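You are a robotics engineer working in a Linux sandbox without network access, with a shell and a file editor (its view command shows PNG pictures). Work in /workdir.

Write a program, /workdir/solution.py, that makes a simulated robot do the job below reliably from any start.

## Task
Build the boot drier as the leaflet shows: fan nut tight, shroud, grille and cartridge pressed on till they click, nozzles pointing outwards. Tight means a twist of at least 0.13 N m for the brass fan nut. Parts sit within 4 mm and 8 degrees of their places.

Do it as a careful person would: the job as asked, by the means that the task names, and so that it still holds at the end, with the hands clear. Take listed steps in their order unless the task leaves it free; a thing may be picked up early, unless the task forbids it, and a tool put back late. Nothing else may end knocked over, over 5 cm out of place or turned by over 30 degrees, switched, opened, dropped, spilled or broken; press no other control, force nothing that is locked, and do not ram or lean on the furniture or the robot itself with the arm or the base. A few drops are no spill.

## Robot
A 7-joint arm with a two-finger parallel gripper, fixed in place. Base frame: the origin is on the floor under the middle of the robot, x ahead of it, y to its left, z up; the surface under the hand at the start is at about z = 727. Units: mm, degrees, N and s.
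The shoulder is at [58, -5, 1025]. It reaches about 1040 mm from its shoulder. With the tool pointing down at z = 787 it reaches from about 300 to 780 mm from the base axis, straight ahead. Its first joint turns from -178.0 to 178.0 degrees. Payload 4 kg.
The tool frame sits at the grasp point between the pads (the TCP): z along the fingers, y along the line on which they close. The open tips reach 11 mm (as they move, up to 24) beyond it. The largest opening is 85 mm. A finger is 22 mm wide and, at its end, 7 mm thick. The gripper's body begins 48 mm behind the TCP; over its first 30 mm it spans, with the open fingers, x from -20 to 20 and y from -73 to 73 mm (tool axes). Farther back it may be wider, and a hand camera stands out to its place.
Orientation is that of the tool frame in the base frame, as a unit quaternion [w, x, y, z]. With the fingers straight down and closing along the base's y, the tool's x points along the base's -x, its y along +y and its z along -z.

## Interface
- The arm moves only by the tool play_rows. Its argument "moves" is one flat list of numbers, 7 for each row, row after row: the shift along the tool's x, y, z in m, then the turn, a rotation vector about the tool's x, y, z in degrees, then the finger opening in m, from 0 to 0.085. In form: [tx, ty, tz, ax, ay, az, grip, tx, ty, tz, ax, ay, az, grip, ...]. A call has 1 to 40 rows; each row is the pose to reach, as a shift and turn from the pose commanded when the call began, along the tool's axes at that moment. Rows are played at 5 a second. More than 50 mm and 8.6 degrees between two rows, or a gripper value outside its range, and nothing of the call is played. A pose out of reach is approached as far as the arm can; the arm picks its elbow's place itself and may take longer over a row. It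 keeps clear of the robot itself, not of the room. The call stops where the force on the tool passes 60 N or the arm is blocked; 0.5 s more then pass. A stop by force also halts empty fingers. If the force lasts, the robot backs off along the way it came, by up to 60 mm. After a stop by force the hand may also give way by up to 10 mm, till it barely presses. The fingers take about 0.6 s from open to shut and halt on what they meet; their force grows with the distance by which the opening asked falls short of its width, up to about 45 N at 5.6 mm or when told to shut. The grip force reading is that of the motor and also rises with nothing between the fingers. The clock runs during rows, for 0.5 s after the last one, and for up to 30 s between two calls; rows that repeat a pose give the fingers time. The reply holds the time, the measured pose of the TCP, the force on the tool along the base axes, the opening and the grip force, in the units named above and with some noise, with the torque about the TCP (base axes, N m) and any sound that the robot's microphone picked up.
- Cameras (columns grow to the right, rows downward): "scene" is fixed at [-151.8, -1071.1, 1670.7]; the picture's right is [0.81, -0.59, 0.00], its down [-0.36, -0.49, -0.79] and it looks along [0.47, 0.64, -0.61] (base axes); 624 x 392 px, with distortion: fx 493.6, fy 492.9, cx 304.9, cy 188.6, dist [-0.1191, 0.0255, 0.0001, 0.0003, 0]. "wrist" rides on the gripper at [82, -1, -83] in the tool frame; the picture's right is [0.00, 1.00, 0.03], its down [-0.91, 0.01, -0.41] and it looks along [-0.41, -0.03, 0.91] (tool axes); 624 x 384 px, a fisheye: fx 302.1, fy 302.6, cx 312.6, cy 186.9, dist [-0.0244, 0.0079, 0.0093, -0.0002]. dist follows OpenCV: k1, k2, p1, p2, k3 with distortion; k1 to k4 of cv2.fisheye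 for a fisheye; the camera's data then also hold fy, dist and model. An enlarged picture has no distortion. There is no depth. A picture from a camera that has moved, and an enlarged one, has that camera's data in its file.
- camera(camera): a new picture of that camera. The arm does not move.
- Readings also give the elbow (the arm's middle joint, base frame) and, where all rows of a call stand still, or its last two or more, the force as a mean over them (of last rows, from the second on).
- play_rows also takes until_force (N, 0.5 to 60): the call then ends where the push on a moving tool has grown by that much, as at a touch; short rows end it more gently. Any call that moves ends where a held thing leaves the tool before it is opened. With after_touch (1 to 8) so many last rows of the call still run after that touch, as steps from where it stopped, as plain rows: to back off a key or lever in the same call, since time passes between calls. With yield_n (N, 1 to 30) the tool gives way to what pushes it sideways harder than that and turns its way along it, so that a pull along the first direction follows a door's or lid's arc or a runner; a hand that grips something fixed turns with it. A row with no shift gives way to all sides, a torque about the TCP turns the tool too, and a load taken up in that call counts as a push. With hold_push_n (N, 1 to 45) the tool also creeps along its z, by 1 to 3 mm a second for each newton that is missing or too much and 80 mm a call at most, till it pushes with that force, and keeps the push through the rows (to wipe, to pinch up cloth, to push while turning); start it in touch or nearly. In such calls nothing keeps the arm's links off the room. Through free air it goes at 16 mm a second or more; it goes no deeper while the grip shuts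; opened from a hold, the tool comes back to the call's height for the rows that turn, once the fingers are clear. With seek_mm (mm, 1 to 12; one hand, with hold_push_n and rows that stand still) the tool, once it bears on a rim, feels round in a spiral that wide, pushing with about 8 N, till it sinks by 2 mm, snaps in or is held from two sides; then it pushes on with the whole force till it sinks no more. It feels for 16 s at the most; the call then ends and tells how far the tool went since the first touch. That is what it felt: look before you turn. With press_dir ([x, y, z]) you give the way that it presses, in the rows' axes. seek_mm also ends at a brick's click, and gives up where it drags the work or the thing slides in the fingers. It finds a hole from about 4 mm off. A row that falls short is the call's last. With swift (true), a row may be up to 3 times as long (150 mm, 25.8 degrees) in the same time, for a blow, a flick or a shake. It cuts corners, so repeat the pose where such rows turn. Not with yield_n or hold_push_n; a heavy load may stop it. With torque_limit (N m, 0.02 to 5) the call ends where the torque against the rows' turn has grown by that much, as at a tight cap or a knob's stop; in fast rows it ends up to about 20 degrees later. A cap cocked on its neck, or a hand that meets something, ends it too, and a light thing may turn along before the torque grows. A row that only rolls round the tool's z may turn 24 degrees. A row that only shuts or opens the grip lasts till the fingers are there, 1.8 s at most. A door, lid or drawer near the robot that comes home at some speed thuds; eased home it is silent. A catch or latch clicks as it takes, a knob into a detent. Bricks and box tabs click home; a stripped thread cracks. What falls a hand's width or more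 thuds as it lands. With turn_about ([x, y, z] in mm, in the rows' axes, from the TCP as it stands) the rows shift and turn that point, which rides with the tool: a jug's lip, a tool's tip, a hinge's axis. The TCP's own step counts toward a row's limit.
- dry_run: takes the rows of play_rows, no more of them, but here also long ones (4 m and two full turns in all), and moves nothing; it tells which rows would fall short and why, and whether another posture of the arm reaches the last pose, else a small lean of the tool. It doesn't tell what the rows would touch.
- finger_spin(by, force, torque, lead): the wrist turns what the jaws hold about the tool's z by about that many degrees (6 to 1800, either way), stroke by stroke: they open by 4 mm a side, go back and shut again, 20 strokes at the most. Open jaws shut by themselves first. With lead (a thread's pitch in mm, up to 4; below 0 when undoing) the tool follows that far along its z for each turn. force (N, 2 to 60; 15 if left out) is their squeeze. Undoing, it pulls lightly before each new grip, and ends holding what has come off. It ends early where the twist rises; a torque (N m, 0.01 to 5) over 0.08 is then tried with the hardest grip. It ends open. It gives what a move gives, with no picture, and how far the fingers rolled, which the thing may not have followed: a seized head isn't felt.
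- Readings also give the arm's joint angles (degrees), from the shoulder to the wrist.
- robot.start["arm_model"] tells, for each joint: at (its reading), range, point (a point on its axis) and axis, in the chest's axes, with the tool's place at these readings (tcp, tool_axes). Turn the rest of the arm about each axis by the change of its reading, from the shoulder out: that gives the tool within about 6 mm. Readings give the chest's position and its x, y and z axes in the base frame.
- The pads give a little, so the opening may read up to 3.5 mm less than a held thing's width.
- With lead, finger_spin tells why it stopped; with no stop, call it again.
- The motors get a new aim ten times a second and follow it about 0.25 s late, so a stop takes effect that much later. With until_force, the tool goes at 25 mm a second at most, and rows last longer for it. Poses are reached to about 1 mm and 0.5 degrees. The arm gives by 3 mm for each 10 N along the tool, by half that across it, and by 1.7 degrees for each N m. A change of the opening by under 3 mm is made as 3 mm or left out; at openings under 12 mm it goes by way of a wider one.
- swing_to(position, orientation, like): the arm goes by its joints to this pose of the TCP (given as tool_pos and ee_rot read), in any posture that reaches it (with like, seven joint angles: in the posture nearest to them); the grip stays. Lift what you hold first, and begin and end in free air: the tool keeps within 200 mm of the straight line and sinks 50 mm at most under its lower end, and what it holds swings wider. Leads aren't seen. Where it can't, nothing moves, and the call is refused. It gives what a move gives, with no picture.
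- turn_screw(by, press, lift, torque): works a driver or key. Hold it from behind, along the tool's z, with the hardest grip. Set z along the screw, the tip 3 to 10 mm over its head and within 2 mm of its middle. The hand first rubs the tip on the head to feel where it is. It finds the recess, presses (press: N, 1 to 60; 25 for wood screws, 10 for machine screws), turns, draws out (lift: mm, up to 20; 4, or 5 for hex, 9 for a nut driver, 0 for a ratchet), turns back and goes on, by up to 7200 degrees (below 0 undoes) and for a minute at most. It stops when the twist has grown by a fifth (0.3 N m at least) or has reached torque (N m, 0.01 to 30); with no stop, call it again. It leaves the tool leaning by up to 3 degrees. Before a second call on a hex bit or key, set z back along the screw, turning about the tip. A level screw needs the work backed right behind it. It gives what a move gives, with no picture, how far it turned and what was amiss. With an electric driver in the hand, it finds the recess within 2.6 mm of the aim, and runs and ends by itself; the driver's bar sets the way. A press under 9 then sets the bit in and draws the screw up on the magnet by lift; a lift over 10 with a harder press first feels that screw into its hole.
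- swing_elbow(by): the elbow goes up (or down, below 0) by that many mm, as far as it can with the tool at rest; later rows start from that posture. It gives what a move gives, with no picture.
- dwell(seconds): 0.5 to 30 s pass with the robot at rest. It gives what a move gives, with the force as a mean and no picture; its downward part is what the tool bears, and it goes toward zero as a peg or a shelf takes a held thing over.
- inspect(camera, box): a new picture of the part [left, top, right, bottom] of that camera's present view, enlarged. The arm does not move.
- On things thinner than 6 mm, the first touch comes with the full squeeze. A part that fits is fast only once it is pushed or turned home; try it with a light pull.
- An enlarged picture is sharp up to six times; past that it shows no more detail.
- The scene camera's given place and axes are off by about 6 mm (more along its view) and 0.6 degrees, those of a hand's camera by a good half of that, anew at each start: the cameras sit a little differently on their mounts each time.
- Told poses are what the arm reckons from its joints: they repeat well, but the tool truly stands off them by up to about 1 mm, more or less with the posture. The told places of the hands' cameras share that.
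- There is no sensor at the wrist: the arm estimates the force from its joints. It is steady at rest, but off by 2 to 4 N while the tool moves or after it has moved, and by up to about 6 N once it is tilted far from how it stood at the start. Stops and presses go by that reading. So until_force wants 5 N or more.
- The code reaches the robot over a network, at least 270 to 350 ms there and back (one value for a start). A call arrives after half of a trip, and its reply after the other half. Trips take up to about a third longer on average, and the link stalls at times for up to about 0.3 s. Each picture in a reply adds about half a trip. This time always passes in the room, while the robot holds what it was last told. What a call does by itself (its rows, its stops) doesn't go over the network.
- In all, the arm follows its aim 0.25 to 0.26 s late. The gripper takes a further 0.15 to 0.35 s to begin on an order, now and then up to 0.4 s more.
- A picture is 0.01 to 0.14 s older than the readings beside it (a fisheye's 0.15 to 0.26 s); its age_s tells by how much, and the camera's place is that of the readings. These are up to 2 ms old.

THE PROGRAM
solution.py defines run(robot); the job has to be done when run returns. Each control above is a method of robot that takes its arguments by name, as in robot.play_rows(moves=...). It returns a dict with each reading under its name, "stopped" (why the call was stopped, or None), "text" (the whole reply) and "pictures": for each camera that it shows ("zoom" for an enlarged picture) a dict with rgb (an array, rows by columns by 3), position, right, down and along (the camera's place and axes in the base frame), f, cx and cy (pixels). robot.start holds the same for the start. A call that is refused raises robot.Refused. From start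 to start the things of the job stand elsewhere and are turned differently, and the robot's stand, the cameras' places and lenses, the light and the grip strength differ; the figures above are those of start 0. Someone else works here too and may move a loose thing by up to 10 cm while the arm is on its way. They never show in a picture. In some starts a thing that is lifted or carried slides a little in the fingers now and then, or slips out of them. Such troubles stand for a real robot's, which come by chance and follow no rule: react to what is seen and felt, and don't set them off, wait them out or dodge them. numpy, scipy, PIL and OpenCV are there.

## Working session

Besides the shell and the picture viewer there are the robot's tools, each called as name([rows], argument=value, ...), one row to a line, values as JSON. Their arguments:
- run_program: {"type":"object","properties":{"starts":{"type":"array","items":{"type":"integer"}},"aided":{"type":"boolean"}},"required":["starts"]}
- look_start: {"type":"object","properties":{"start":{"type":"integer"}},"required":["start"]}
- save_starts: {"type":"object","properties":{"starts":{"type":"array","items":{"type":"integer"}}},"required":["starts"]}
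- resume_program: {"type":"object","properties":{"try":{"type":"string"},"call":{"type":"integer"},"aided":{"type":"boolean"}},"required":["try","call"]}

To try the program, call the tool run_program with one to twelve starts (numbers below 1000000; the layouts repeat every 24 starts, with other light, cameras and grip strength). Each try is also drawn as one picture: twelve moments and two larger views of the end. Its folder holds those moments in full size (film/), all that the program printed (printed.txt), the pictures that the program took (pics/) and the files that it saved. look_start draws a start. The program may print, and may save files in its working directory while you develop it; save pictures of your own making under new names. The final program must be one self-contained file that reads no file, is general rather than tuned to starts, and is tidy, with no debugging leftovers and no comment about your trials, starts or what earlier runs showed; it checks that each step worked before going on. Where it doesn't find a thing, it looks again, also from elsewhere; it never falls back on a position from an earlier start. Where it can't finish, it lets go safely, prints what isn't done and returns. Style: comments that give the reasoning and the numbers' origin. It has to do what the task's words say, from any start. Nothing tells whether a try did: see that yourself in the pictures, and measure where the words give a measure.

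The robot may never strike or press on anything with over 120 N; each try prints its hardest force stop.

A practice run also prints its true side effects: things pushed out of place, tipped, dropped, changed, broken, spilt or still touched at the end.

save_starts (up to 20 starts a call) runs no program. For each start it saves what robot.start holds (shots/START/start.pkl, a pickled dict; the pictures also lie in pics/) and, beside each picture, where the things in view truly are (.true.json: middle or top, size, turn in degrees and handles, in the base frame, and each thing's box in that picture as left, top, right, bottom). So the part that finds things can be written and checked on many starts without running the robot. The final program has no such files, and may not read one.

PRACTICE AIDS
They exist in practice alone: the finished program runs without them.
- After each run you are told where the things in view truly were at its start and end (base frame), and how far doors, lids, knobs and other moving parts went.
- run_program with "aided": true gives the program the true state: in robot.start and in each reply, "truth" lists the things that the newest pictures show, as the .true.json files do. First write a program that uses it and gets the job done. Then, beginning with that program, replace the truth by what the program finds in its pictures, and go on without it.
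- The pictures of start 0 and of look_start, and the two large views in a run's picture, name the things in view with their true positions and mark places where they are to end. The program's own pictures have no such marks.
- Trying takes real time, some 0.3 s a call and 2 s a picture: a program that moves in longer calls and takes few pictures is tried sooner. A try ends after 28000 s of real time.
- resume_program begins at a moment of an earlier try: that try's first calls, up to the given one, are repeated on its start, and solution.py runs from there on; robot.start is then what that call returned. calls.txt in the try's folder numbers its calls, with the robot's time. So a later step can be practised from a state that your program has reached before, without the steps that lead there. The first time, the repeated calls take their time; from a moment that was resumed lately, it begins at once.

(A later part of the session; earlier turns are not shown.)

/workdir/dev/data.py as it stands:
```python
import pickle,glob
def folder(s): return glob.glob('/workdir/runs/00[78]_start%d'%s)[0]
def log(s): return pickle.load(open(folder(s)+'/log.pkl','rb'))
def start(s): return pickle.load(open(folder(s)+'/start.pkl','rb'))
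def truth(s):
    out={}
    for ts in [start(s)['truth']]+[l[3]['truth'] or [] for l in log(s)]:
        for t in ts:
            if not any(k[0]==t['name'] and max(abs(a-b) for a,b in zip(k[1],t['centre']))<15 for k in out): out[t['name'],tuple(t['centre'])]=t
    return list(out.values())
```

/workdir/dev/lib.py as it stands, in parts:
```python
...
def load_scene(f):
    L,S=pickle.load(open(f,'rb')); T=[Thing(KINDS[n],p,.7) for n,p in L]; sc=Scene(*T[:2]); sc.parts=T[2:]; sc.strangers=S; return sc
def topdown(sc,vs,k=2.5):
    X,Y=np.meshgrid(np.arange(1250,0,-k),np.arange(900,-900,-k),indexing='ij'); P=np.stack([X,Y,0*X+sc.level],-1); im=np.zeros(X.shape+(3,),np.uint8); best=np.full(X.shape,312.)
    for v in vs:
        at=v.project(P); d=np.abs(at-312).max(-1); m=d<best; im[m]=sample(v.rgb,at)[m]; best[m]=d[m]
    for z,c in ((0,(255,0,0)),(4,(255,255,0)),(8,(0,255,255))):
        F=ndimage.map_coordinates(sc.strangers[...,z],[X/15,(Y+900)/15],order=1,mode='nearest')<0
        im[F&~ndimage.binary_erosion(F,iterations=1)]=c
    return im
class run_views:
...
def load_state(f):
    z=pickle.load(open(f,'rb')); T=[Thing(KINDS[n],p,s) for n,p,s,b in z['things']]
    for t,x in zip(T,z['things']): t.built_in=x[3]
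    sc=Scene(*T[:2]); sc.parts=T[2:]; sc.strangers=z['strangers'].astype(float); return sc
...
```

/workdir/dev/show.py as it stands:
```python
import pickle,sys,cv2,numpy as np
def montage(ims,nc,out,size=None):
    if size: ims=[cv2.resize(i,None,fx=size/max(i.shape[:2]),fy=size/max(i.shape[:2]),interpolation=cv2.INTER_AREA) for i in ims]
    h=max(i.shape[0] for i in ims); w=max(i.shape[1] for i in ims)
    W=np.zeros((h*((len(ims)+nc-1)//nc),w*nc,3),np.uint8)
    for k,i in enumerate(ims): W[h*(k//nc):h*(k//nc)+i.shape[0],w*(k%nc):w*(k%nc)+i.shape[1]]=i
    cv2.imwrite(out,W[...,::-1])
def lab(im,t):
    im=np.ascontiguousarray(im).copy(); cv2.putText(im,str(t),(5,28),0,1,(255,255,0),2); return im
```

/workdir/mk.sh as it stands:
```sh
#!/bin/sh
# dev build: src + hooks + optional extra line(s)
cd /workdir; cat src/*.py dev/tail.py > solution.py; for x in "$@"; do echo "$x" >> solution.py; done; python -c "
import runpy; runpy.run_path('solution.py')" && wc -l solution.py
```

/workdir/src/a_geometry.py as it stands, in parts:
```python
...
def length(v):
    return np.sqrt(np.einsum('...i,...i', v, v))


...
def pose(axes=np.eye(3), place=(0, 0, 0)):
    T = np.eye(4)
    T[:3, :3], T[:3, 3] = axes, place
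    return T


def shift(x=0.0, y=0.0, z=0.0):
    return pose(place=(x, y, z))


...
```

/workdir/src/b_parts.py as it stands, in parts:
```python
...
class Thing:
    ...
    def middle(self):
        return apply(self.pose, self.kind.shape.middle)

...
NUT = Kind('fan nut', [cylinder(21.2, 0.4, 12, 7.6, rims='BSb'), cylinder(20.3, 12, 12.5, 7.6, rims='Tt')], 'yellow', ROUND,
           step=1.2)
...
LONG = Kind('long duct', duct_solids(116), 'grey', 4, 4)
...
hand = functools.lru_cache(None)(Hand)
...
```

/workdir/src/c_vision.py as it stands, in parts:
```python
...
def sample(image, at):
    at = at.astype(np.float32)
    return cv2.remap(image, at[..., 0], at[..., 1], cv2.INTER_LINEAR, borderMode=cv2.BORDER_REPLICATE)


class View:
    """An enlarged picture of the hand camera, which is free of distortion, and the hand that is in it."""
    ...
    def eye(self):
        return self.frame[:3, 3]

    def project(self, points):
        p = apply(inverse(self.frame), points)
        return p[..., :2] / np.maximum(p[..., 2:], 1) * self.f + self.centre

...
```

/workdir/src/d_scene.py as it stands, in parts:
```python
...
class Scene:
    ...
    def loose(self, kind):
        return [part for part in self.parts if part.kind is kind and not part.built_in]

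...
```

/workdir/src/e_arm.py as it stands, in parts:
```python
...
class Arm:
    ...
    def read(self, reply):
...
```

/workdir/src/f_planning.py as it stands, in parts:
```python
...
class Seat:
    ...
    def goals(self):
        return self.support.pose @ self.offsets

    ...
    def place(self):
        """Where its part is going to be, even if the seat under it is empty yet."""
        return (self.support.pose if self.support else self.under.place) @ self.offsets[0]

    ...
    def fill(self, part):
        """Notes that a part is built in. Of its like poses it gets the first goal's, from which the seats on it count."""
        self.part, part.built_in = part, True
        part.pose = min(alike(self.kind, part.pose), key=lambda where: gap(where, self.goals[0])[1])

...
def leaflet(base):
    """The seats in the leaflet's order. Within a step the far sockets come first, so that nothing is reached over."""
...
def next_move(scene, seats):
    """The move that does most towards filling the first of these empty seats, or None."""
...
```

```bash
cd /workdir; sleep 300; cat dev/t5.out | cut -c1-200 | tail -n +7; ps aux | grep t5.py | wc -l
```

```text
129 fil:? car:? dri:3.5/15/14 noz:6.3/29/60> noz:6.9/29/60> noz:7.5/15/15>4.5/22/67 noz:6.5/37/53> | 22 moves 14s
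130 car:? dri:3.7/17/22 sho:5.4/8/8>3.3/15/75 noz:6.5/16/75> noz:6.9/16/75> | 22 moves 14s
131 car:5.7/10/0>3.7/22/67 dri:6.7/22/22 lon:(noz)6.5/25/25S> noz:4.8/42/45 noz:5.0/23/67 noz:5.9/28/60> noz:? | 22 moves 24s
132 car:9.1/8/0>5.7/30/60> dri:4.1/37/37 dri:5.4/6/4 lon:6.3/30/30>3.7/60/30 sho:8.4/19/22>4.1/60/30 noz:4.6/23/64 noz:7.7/3/0>6.1/52/49 noz:3.8/14/45 noz:15.6/24/22>12.7/23/67>7.1/53/49 | 27 moves 68
133 car:? gri:5.8/22/22> dri:3.5/14/14 noz:3.3/20/22 noz:7.2/29/60>3.3/22/22 noz:6.6/33/60> noz:9.1/8/8>6.3/30/60> | 24 moves 20s
134 car:6.9/8/15>3.8/22/67 gri:(noz)3.0/3/0> noz:3.6/26/29 noz:3.4/22/21 noz:4.3/14/75 | 22 moves 14s
135 car:5.4/26/68 lon:(noz)7.2/45/53S> noz:5.9/30/60> noz:6.5/28/67> noz:6.4/16/75> noz:8.4/1/0>6.3/22/67> | 26 moves 21s
136 rot:6.3/34/7>4.0/60/30 car:4.6/17/67 noz:5.1/30/60 noz:7.6/31/60> noz:8.5/26/69 | 22 moves 16s
137 car:? dri:6.7/15/15 dri:6.7/13/7 noz:4.6/22/67 noz:6.8/53/52 noz:4.6/23/67 noz:8.8/31/38>6.4/30/60> | 21 moves 19s
138 car:? gri:3.6/37/37 lon:(noz)4.5/29/30> noz:3.6/20/23 noz:5.5/30/60 noz:6.0/22/67> noz:? | 20 moves 13s
139 fil:3.3/12/22 car:4.1/16/68 sho:8.2/5/7>4.1/15/75 sho:5.9/8/8>3.9/15/75 noz:3.4/18/45 noz:5.5/28/60 noz:6.2/30/60> noz:10.6/28/30>6.4/22/67> | 25 moves 18s
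140 car:? gri:6.6/41/68> lon:(noz)7.8/61/60> noz:6.1/30/60> noz:5.5/30/60 noz:6.0/24/68> noz:? | 22 moves 15s
141 fil:? car:4.3/21/67 dri:3.7/7/7 dri:5.4/2/0 lon:(sho)1.9/0/0>NONE lon:7.4/60/30>3.5/60/30 noz:4.8/20/60 noz:5.7/34/37 noz:3.3/4/8 noz:10.5/28/30>6.0/30/60> | 23 moves 31s
142 fil:? car:4.6/36/52 lon:(noz)3.7/38/37> noz:6.5/30/60> noz:5.8/30/60 noz:6.9/16/75> noz:? | 21 moves 15s
143 car:? dri:3.7/37/38 noz:6.4/21/67> noz:9.7/29/70> noz:? | 20 moves 16s
144 car:5.2/31/59 gri:(noz)1.8/12/15> sho:5.1/8/8>3.5/30/60 noz:3.3/19/22 noz:5.9/30/60> noz:6.0/30/60> | 24 moves 20s
145 fil:8.8/41/45>4.1/67/22 car:? gri:8.1/17/64S>4.4/68/22 lon:7.0/22/22>3.9/15/75 noz:3.9/7/75 noz:6.0/23/67> noz:9.4/22/30>5.8/23/67> | 25 moves 24s
146 rot:6.4/45/8>3.8/60/30 car:4.4/23/67 noz:3.9/27/30 noz:5.7/31/60> noz:5.5/30/60 noz:8.0/16/23>5.7/30/60> | 24 moves 18s
147 rot:5.9/34/8>3.5/68/22 nut:4.2/30/30 car:? dri:5.4/1/0 noz:6.3/32/60 noz:10.0/14/77> noz:? | 20 moves 15s
24 car:5.1/14/75 dri:3.9/0/0 sho:5.6/8/8>3.6/30/60 noz:6.3/23/68> noz:5.9/30/60 noz:5.5/53/52 noz:4.8/29/60 | 22 moves 20s
25 car:4.2/15/71 gri:14.1/39/15>3.6/68/18 dri:7.0/22/18 dri:5.7/8/3 noz:5.6/52/48 noz:4.7/23/63 noz:3.9/27/29 noz:5.0/22/63 | 21 moves 28s
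27 nut:3.3/30/30 car:4.2/26/68 gri:4.2/20/22 dri:5.5/1/0 noz:4.1/27/30 noz:8.1/76/75 noz:5.7/29/60> noz:9.8/44/53>6.3/30/60> | 23 moves 21s
multiprocessing.pool.RemoteTraceback: 
"""
Traceback (most recent call last):
  File "/workdir/dev/t5.py", line 27, in one
    s=int(s); sc=load_scene('scene%d.pkl'%s)
                 ~~~~~~~~~~^^^^^^^^^^^^^^^^^
  File "/workdir/dev/lib.py", line 39, in load_scene
    L,S=pickle.load(open(f,'rb')); T=[Thing(KINDS[n],p,.7) for n,p in L]; sc=Scene(*T[:2]); sc.parts=T[2:]; sc.strangers=S; return sc
    ^^^
ValueError: too many values to unpack (expected 2)
"""

The above exception was the direct cause of the following exception:

Traceback (most recent call last):
  File "/workdir/dev/t5.py", line 34, in <module>
    for r in Pool(2).imap(one,sys.argv[1:]): print(r,flush=True)
             ~~~~~~~~~~~~^^^^^^^^^^^^^^^^^^
ValueError: too many values to unpack (expected 2)
1
```

```bash
cd /workdir; cat dev/t5.py; cat dev/sum.py
```

```text
from lib import *
def play(sc,out,seats=None):
    t=time.time(); seats=seats or leaflet(sc.base); moves=0
    for i,seat in enumerate(seats):
        if seat.part: continue
        out+=' %s:'%seat.kind.name.replace('fan ','')[:3]; p=None
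        for n in range(12):
            if not sc.loose(seat.kind): out+='?'; break
            t1=time.time(); b=next_move(sc,seats[i:]); moves+=1
            if not b: out+='NONE'; break
            if b.cost>3.2 or b.seat is not seat: out+='%s%.1f/%.0f/%.0f%s%s%s'%('' if b.part.kind is seat.kind else '('+b.part.kind.name[:3]+')',b.cost,lean_of(b.pick.tool),lean_of(b.place.tool),'S' if b.hold.width%.1>1e-6 and not any(b.hold is h for h in holds(b.part.kind)) else '','[%.0fs]'%(time.time()-t1) if time.time()-t1>30 else '','' if b.seat is seat else '>')
            b.part.pose=b.place.part
            if b.seat is seat: p=b.part; break
        else: out+='LOOP'
        p=p or (sc.loose(seat.kind) or [None])[0]
        if p is None: p=Thing(seat.kind,None); sc.parts.append(p)
        p.pose=seat.goals[0]; seat.fill(p)
        if seat.kind is NUT:
            st=Obstacles(sc,p).stroke(seat,21.5)
            if not st or st.cost>2: out+='stroke:%s'%(st and '%.1f/%.0f'%(st.cost,lean_of(st.tool)))
        if out.endswith(':'): out=out[:-5]
    return out+' | %d moves %.0fs'%(moves,time.time()-t)
def one(s):
    if ':' in s:
        r,n=s.split(':'); d=glob.glob('/workdir/runs/*'+r)[-1]; n=n or min(int(f.split('state')[-1][:-4]) for f in glob.glob(d+'/state*'))
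        sc=load_state(d+'/state%s.pkl'%n); return play(sc,s,seats_of(sc))
    s=int(s); sc=load_scene('scene%d.pkl'%s)
    if s>100: sc.strangers[:]=100
    for p in sc.loose(NUT): p.pose=shift(*p.middle)@shift(z=-6.25)
    return play(sc,'%d'%s)
if __name__=='__main__':
    from multiprocessing import Pool
    t=time.time(); print({k.name[:7]:(len(holds(k)),len(skewed_holds(k))) for k in GRIPS},time.time()-t,flush=True)
    for r in Pool(2).imap(one,sys.argv[1:]): print(r,flush=True)
import sys,glob,re
for d in sorted(glob.glob('/workdir/runs/%s*'%sys.argv[1])):
    L=open(d+'/out.txt').read().splitlines(); out=[]; call='0'; kind=''; n=ref=0
    for l in L:
        m=re.match(r'#(\d+) (\S+) (\S+) ?(.*)',l)
        if m:
            call,t,tag,rest=m.groups()
            if tag=='plan': kind=rest.replace('fan ','')[:3]; n+=1
            if tag in('pull','pressed','noplan'): out.append('#%s %s %s'%(call,tag,rest[:40]))
            if tag=='tight': out.append('tight '+rest)
        elif l.startswith('REFUSED'): ref+=1
        elif l.strip(): out.append('#%s %s: %s'%(call,kind,l.replace('Trouble: ','').replace('the force on the tool changed by as much as was asked','FORCE').split('; the commanded')[0][:150]))
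    print(d.split('/')[-1],t,'moves',n,'ref',ref,'|',' | '.join(out)[:int(sys.argv[2]) if len(sys.argv)>2 else 900]); 
```

```bash
cd /workdir/dev; cat lib.py; cat > t9.py <<'E'
from lib import *
sc=load_scene('scene141.pkl'); sc.strangers[:]=100
for p in sc.loose(NUT): p.pose=shift(*p.middle)@shift(z=-6.25)
seats=leaflet(sc.base)
print('base',sc.base.middle)
for p in sc.parts: print(p.kind.name,p.middle.round(0),p.pose[:3,2].round(2))
for i,seat in enumerate(seats):
    if seat.kind is LONG: break
    p=(sc.loose(seat.kind) or [None])[0]
    if p is None: p=Thing(seat.kind,None); sc.parts.append(p)
    p.pose=seat.goals[0]; seat.fill(p)
for i,seat in list(enumerate(seats))[i:i+4]:
    for n in range(5):
        b=next_move(sc,seats[i:])
        print(i,seat.place[:3,3].round(0),b and (b.part.kind.name,b.part.middle.round(0),round(b.cost,1),b.place.part[:3,3].round(0),b.place.part[:3,2].round(1)))
        if not b: break
        b.part.pose=b.place.part
        if b.seat is seat: seat.fill(b.part); break
    if not b: break
pickle.dump((sc,),open('/tmp/x.pkl','wb')) if 0 else None
topdown(sc)
E
OMP_NUM_THREADS=1 python t9.py
```

```text
import sys,glob,time,pickle
sys.path.insert(0,'/workdir/dev')
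for _f in sorted(glob.glob('/workdir/src/*.py')): exec(compile(open(_f).read(),_f,'exec'))
from show import montage,lab
import data
np.set_printoptions(precision=2,suppress=True,linewidth=170)
def draw(v,things,k=2,occl=True):
    im=cv2.resize(v.rgb,None,fx=k,fy=k,interpolation=cv2.INTER_CUBIC)
    for t in things:
        p,_=v.contour(t.kind.shape,t.pose,[o for o in things if o is not t] if occl else ())
        for u in v.project(p): cv2.circle(im,tuple(np.round((u*k+(k-1)/2)*8).astype(int).tolist()),7,(255,0,0) if t.kind.colour!='orange' else (0,0,255),-1,cv2.LINE_AA,3)
    return im
def old_views(s):
    L=data.log(s); vs=[View(l[3],np.eye(4),np.ones(3),Thing(hand(85),l[1])) for l in L]
    px=np.vstack([v.image[::8,::8].reshape(-1,3) for v in vs[:5]]); px=px[(px.max(1)<240)&(px.min(1)>25)]
    w=np.median(px/px.mean(1,keepdims=True),0)
    for v in vs: v.white=w
    return vs
NAMES={'base':'boot drier base','drip dish':'grey drip dish','long duct':'long white duct','short duct':'short yellow duct','nozzle':'orange nozzle','fan rotor':'black fan rotor'}
def desc(kind,T): return '%s yaw %.1f tilt %.1f'%(apply(T,kind.shape.middle).round(1),np.degrees(np.arctan2(T[1,0],T[0,0])),angle_between(T[:3,2],UP))
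def new_views(s):
    d='/workdir/runs/011_start%d/'%s; L=pickle.load(open(d+'log.pkl','rb')); vs={}
    for l in L: vs.setdefault(l[0],[]).append(View(l[2],np.eye(4),np.ones(3),Thing(hand(85),l[1])))
    px=np.vstack([v.image[::8,::8].reshape(-1,3) for v in vs['first']]); px=px[(px.max(1)<240)&(px.min(1)>25)]
    w=np.median(px/px.mean(1,keepdims=True),0); B,M=pickle.load(open(d+'first.pkl','rb')); A=sum(vs.values(),[])
    for v in A: v.white=w
    b=Thing(BASE,B); err,sc=calibrate(b,vs['cal'],np.eye(4))
    for v in A: v.frame=v.told@err
    M,ms=fit(MAT,M,vs['survey'],[b],(15,10,6,3,2),doubt(10,(.05,.05,10)))
    return vs,Scene(Thing(MAT,M),b),pickle.load(open(d+'truth.pkl','rb')),(err,sc,ms)
KINDS={k.name:k for k in (MAT,BASE,ROTOR,NUT,SHROUD,FILTER,CARTRIDGE,GRILLE,DISH,LONG,SHORT,NOZZLE)}
def crops(vs,p,things,r=60,n=3,size=300):
    vs=sorted(vs,key=lambda v:length(v.project(p)-v.size/2))[:n]; out=[]
    for v in vs:
        h=r*v.f/length(p-v.eye); k=max(1,round(size/2/h)); im=draw(v,things,k); c=v.project(p)*k
        out.append(cv2.resize(cv2.getRectSubPix(im,(int(2*h*k),)*2,tuple(c.tolist())),(size,size),interpolation=cv2.INTER_AREA))
    return out+[np.zeros((size,size,3),np.uint8)]*(n-len(out))
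def load_scene(f):
    L,S=pickle.load(open(f,'rb')); T=[Thing(KINDS[n],p,.7) for n,p in L]; sc=Scene(*T[:2]); sc.parts=T[2:]; sc.strangers=S; return sc
def topdown(sc,vs,k=2.5):
    X,Y=np.meshgrid(np.arange(1250,0,-k),np.arange(900,-900,-k),indexing='ij'); P=np.stack([X,Y,0*X+sc.level],-1); im=np.zeros(X.shape+(3,),np.uint8); best=np.full(X.shape,312.)
    for v in vs:
        at=v.project(P); d=np.abs(at-312).max(-1); m=d<best; im[m]=sample(v.rgb,at)[m]; best[m]=d[m]
    for z,c in ((0,(255,0,0)),(4,(255,255,0)),(8,(0,255,255))):
        F=ndimage.map_coordinates(sc.strangers[...,z],[X/15,(Y+900)/15],order=1,mode='nearest')<0
        im[F&~ndimage.binary_erosion(F,iterations=1)]=c
    return im
class run_views:
    def __init__(s,d): 
        f=open(glob.glob('/workdir/runs/*%s'%d)[-1]+'/views.pkl','rb'); s.Z=[]; s.c={}
        while f.peek(1): z=pickle.load(f); s.Z+=z if isinstance(z,list) else [z]
    def __len__(s): return len(s.Z)
    def __getitem__(s,i):
        if isinstance(i,slice): return [s[k] for k in range(len(s))[i]]
        if i not in s.c:
            z=s.Z[i]; T=z['told']; v=View(dict(rgb=cv2.imdecode(z['jpg'],1),position=T[:3,3],right=T[:3,0],down=T[:3,1],along=T[:3,2],f=z['f'],cx=z['centre'][0]+.5,cy=z['centre'][1]+.5),np.eye(4),z['white'],Thing(hand(round(z['opening'])),z['tool']))
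            v.frame=z['frame']; v.things=[Thing(KINDS[n],p,c) for n,p,c,b in z['things']]; v.z=z
            for t,x in zip(v.things,z['things']): t.built_in=x[3]
            if len(s.c)>40: s.c.pop(next(iter(s.c)))
            s.c[i]=v
        return s.c[i]
def load_state(f):
    z=pickle.load(open(f,'rb')); T=[Thing(KINDS[n],p,s) for n,p,s,b in z['things']]
    for t,x in zip(T,z['things']): t.built_in=x[3]
    sc=Scene(*T[:2]); sc.parts=T[2:]; sc.strangers=z['strangers'].astype(float); return sc
def seats_of(sc):
    seats=leaflet(sc.base)
    for s in seats:
        if s.support is None: break
        c=[p for p in sc.parts if p.kind is s.kind and p.built_in and gap(p.pose,s.goals[0])[0]<10]
        if c: s.part=c[0]
    return seats
base [687.46 -78.14 799.49]
shroud [527. -18. 786.] [0. 0. 1.]
short duct [647. 294. 788.] [-0.   -0.01  1.  ]
short duct [651. 386. 787.] [ 0. -0.  1.]
nozzle [ 400. -339.  763.] [ 0.87 -0.45  0.17]
nozzle [ 578. -318.  799.] [-0.   -0.06  1.  ]
nozzle [ 653. -326.  799.] [-0.01 -0.05  1.  ]
nozzle [ 732. -440.  767.] [-0.79 -0.61 -0.03]
cartridge [ 506. -423.  761.] [-1.   -0.01  0.04]
fan nut [548. -84. 757.] [0. 0. 1.]
grille [ 650. -443.  763.] [-0.  0.  1.]
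drip dish [625. 179. 759.] [ 0.01 -0.    1.  ]
drip dish [591. 362. 760.] [0.   0.01 1.  ]
drip dish [471. 365. 754.] [-0.14  0.01  0.99]
drip dish [451. 236. 747.] [ 0.03 -0.01  1.  ]
long duct [713. 185. 810.] [0. 0. 1.]
long duct [721. 254. 810.] [-0. -0.  1.]
long duct [748. 368. 809.] [-0. -0.  1.]
long duct [721. 254. 830.] [ 0.    0.01 -1.  ]
fan rotor [531.  93. 763.] [ 0.01 -0.02  1.  ]
10 [752.  15. 806.] ('long duct', array([713., 185., 810.]), np.float64(1.6), array([752.,  15., 806.]), array([-0., -0.,  1.]))
11 [ 711. -189.  805.] ('long duct', array([748., 368., 809.]), np.float64(1.8), array([ 711., -189.,  805.]), array([-0., -0.,  1.]))
12 [663.  33. 806.] ('short duct', array([647., 294., 788.]), np.float64(1.9), array([ 506., -285.,  751.]), array([-0., -0.,  1.]))
12 [663.  33. 806.] NoneTraceback (most recent call last):
  File "/workdir/dev/t9.py", line 21, in <module>
    topdown(sc)
    ~~~~~~~^^^^
TypeError: topdown() missing 1 required positional argument: 'vs'
```

```bash
cd /workdir; ls runs | tr '\n' ' ' | cut -c1-1500; echo; du -sh runs; df -h /workdir | tail -1; cd dev; cat > t9.py <<'E'
from lib import *
ims=[]
for r in ('021_start98','021_start101','021_start104'):
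    V=run_views(r); d=glob.glob('/workdir/runs/*'+r)[-1]; n=min(int(f.split('state')[-1][:-4]) for f in glob.glob(d+'/state*'))
    sc=load_state(d+'/state%s.pkl'%n)
    ims.append(topdown(sc,V[0:22],3)[:330])
cv2.imwrite('/workdir/m.png',np.vstack(ims)[...,::-1])
E
OMP_NUM_THREADS=1 python t9.py
```

```text
003_start5 004_start0 005_start0 006_start0 007_start24 007_start25 007_start26 007_start27 007_start28 007_start29 007_start30 007_start31 007_start32 007_start33 007_start34 007_start35 008_start36 008_start37 008_start38 008_start39 008_start40 008_start41 008_start42 008_start43 008_start44 008_start45 008_start46 008_start47 009_start0 010_start24 011_start24 011_start25 011_start27 011_start29 011_start31 011_start32 011_start34 011_start46 012_start48 012_start51 012_start70 013_start70 014_start70 015_start48 015_start51 015_start70 016_start70 017_start70 018_start72 018_start73 018_start75 018_start77 018_start85 018_start94 019_start0 019_start1 019_start2 020_start1 020_start2 021_start100 021_start101 021_start102 021_start103 021_start104 021_start105 021_start106 021_start107 021_start97 021_start98 022_start107 023_start102 

5.1G	runs
/dev/vda        252G  6.6G   75G   9% /
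```

View /workdir/m.png

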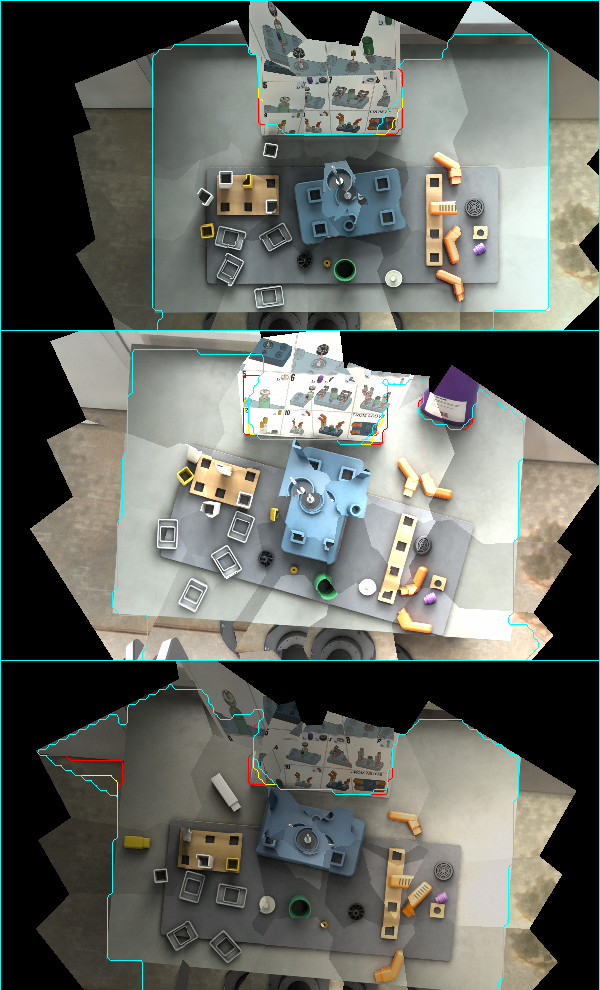

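```bash
cd /workdir/dev; cat > t9.py <<'E'
from lib import *
import json
ims=[]
for s in range(24):
    f=glob.glob('/workdir/shots/%d/pics/*scene.png'%s)
    if not f: continue
    im=cv2.imread(f[0]); ims.append(im)
print(len(ims))
ims=[]
for s in range(24):
    f=glob.glob('/workdir/shots/%d/pics/*wrist.png'%s)
    if f: ims.append(cv2.imread(f[0]))
print(len(ims))
print(data.log.__doc__, open('data.py').read()[:1200])
E
OMP_NUM_THREADS=1 python t9.py; ls ../runs/007_start24 ../runs/007_start24/pics | head -40
```

```text
24
24
None import pickle,glob
def folder(s): return glob.glob('/workdir/runs/00[78]_start%d'%s)[0]
def log(s): return pickle.load(open(folder(s)+'/log.pkl','rb'))
def start(s): return pickle.load(open(folder(s)+'/start.pkl','rb'))
def truth(s):
    out={}
    for ts in [start(s)['truth']]+[l[3]['truth'] or [] for l in log(s)]:
        for t in ts:
            if not any(k[0]==t['name'] and max(abs(a-b) for a,b in zip(k[1],t['centre']))<15 for k in out): out[t['name'],tuple(t['centre'])]=t
    return list(out.values())

../runs/007_start24:
calls.txt
film
film.png
log.pkl
out.txt
pics
printed.txt
solution.py
start.pkl

../runs/007_start24/pics:
000_scene.json
000_scene.png
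000_wrist.json
000_wrist.png
004_zoom.json
004_zoom.png
008_zoom.json
008_zoom.png
011_zoom.json
011_zoom.png
015_zoom.json
015_zoom.png
019_zoom.json
019_zoom.png
023_zoom.json
023_zoom.png
027_zoom.json
027_zoom.png
```

```bash
cd /workdir/dev; cat > t9.py <<'E'
from lib import *
ims=[]
for s in range(24,48):
    L=data.log(s); T=data.truth(s); b=[t for t in T if t['name']=='boot drier base'][0]; c=np.array(b['centre'],float)
    p=c+(270,0,30)
    vs=[View(l[3],np.eye(4),np.ones(3),Thing(hand(85),l[1])) for l in L]
    v=min(vs,key=lambda v:length(v.project(p)-v.size/2)/v.f*500+length(p-v.eye)*0.2+(1e6 if (p-v.eye)@v.frame[:3,2]<0 else 0))
    h=260*v.f/length(p-v.eye); u=v.project(p)
    im=cv2.resize(cv2.getRectSubPix(v.rgb,(int(2*h),int(1.4*h)),tuple(u.tolist())),(400,280),interpolation=cv2.INTER_AREA)
    im=np.clip(im*(235/np.percentile(im,97)),0,255).astype(np.uint8)
    ims.append(im)
for k in (0,1):
    cv2.imwrite('/workdir/m%d.png'%k,np.vstack([np.hstack(ims[12*k+4*i:12*k+4*i+4]) for i in range(3)])[...,::-1])
E
OMP_NUM_THREADS=1 python t9.py
```

```text
(no output)
```

View /workdir/m0.png

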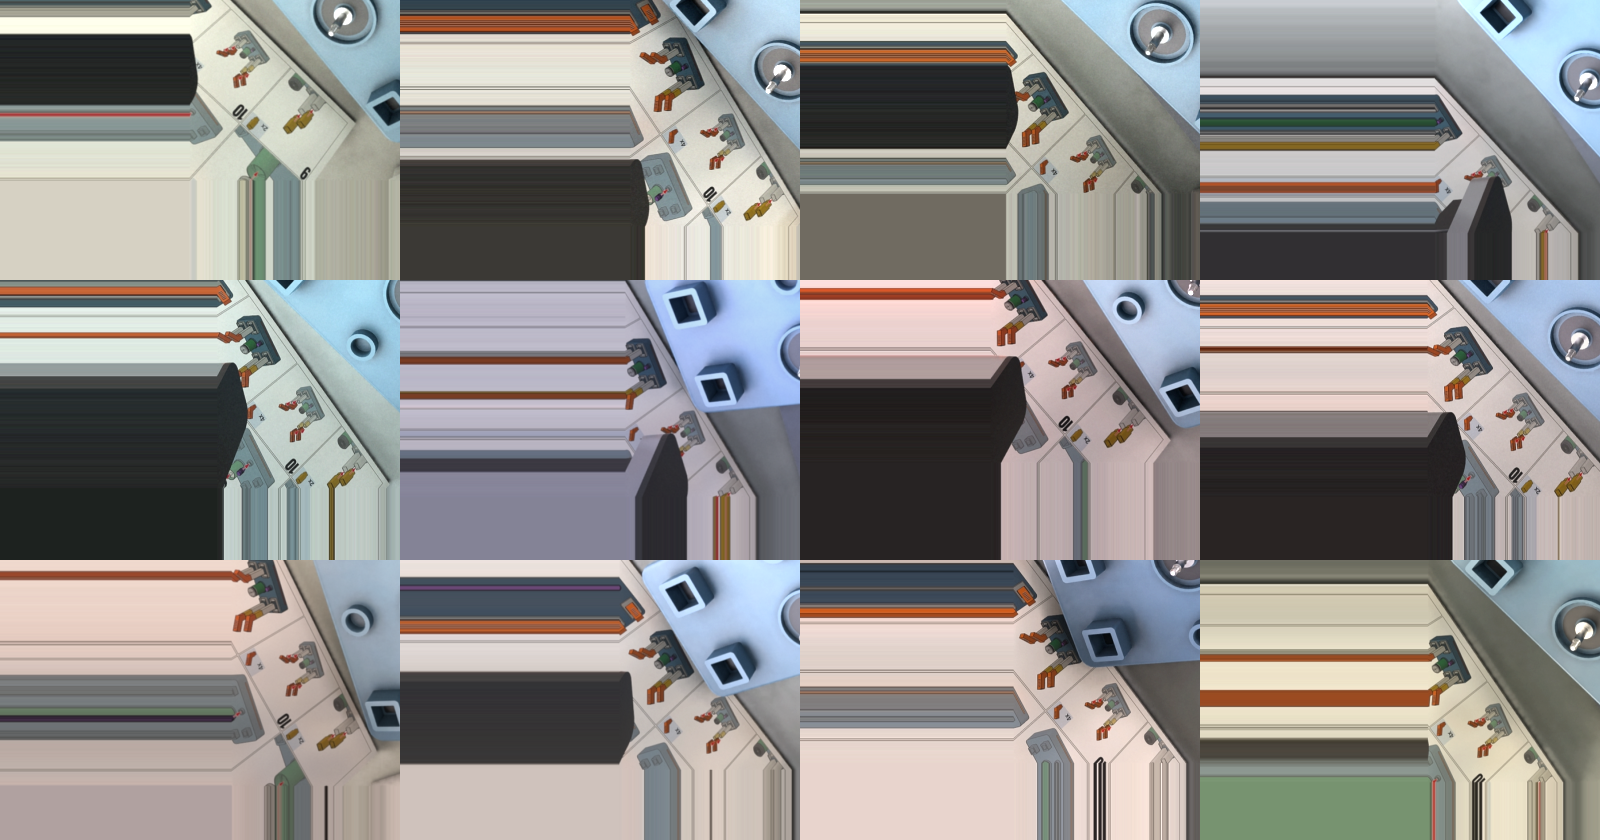

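```bash
cd /workdir/dev; cat > t9.py <<'E'
from lib import *
ims=[]
for s in range(24,48):
    L=data.log(s); T=data.truth(s); b=[t for t in T if t['name']=='boot drier base'][0]; c=np.array(b['centre'],float)
    vs=[View(l[3],np.eye(4),np.ones(3),Thing(hand(85),l[1])) for l in L]
    # a leaning plane behind the base
    U,W=np.meshgrid(np.linspace(330,-330,400),np.linspace(380,-20,260))
    P=np.stack([c[0]+170+W*.5,c[1]*.5+U,730+W*.85],-1)
    def cover(v):
        at=v.project(P); return np.mean(np.all((at>0)&(at<v.size),-1))
    v=max(vs[:12],key=cover); im=sample(v.rgb,v.project(P))
    im=np.clip(im*(235/np.percentile(im,97)),0,255).astype(np.uint8)
    ims.append(im)
for k in (0,1):
    cv2.imwrite('/workdir/m%d.png'%k,np.vstack([np.hstack(ims[12*k+4*i:12*k+4*i+4]) for i in range(3)])[...,::-1])
E
OMP_NUM_THREADS=1 python t9.py
```

```text
(no output)
```

View /workdir/m0.png

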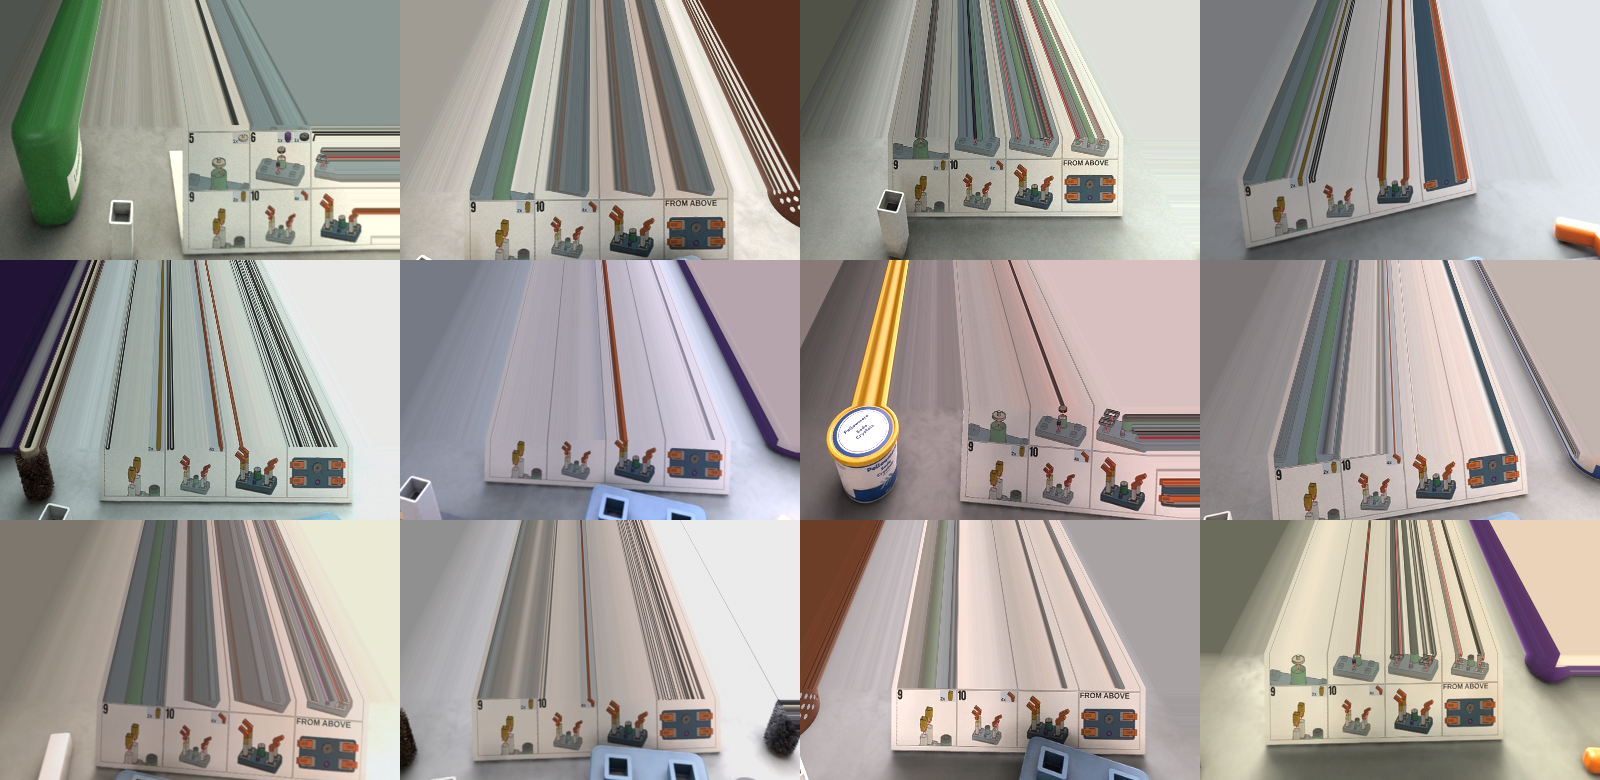

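View /workdir/m1.png

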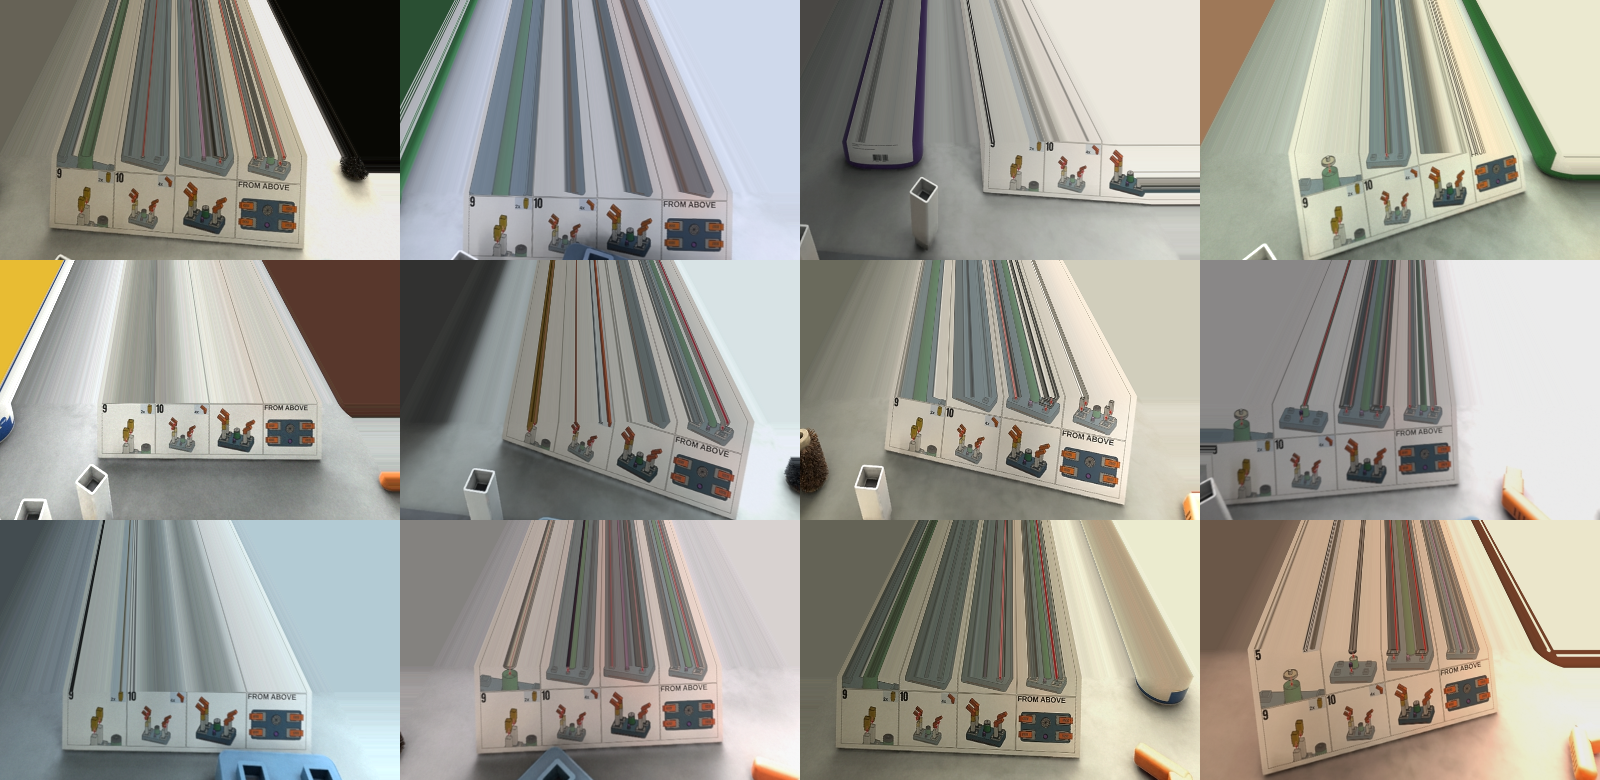

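```bash
cd /workdir; ./mk.sh; ps aux | grep t5.py | wc -l
```

```text
2257 solution.py
1
```

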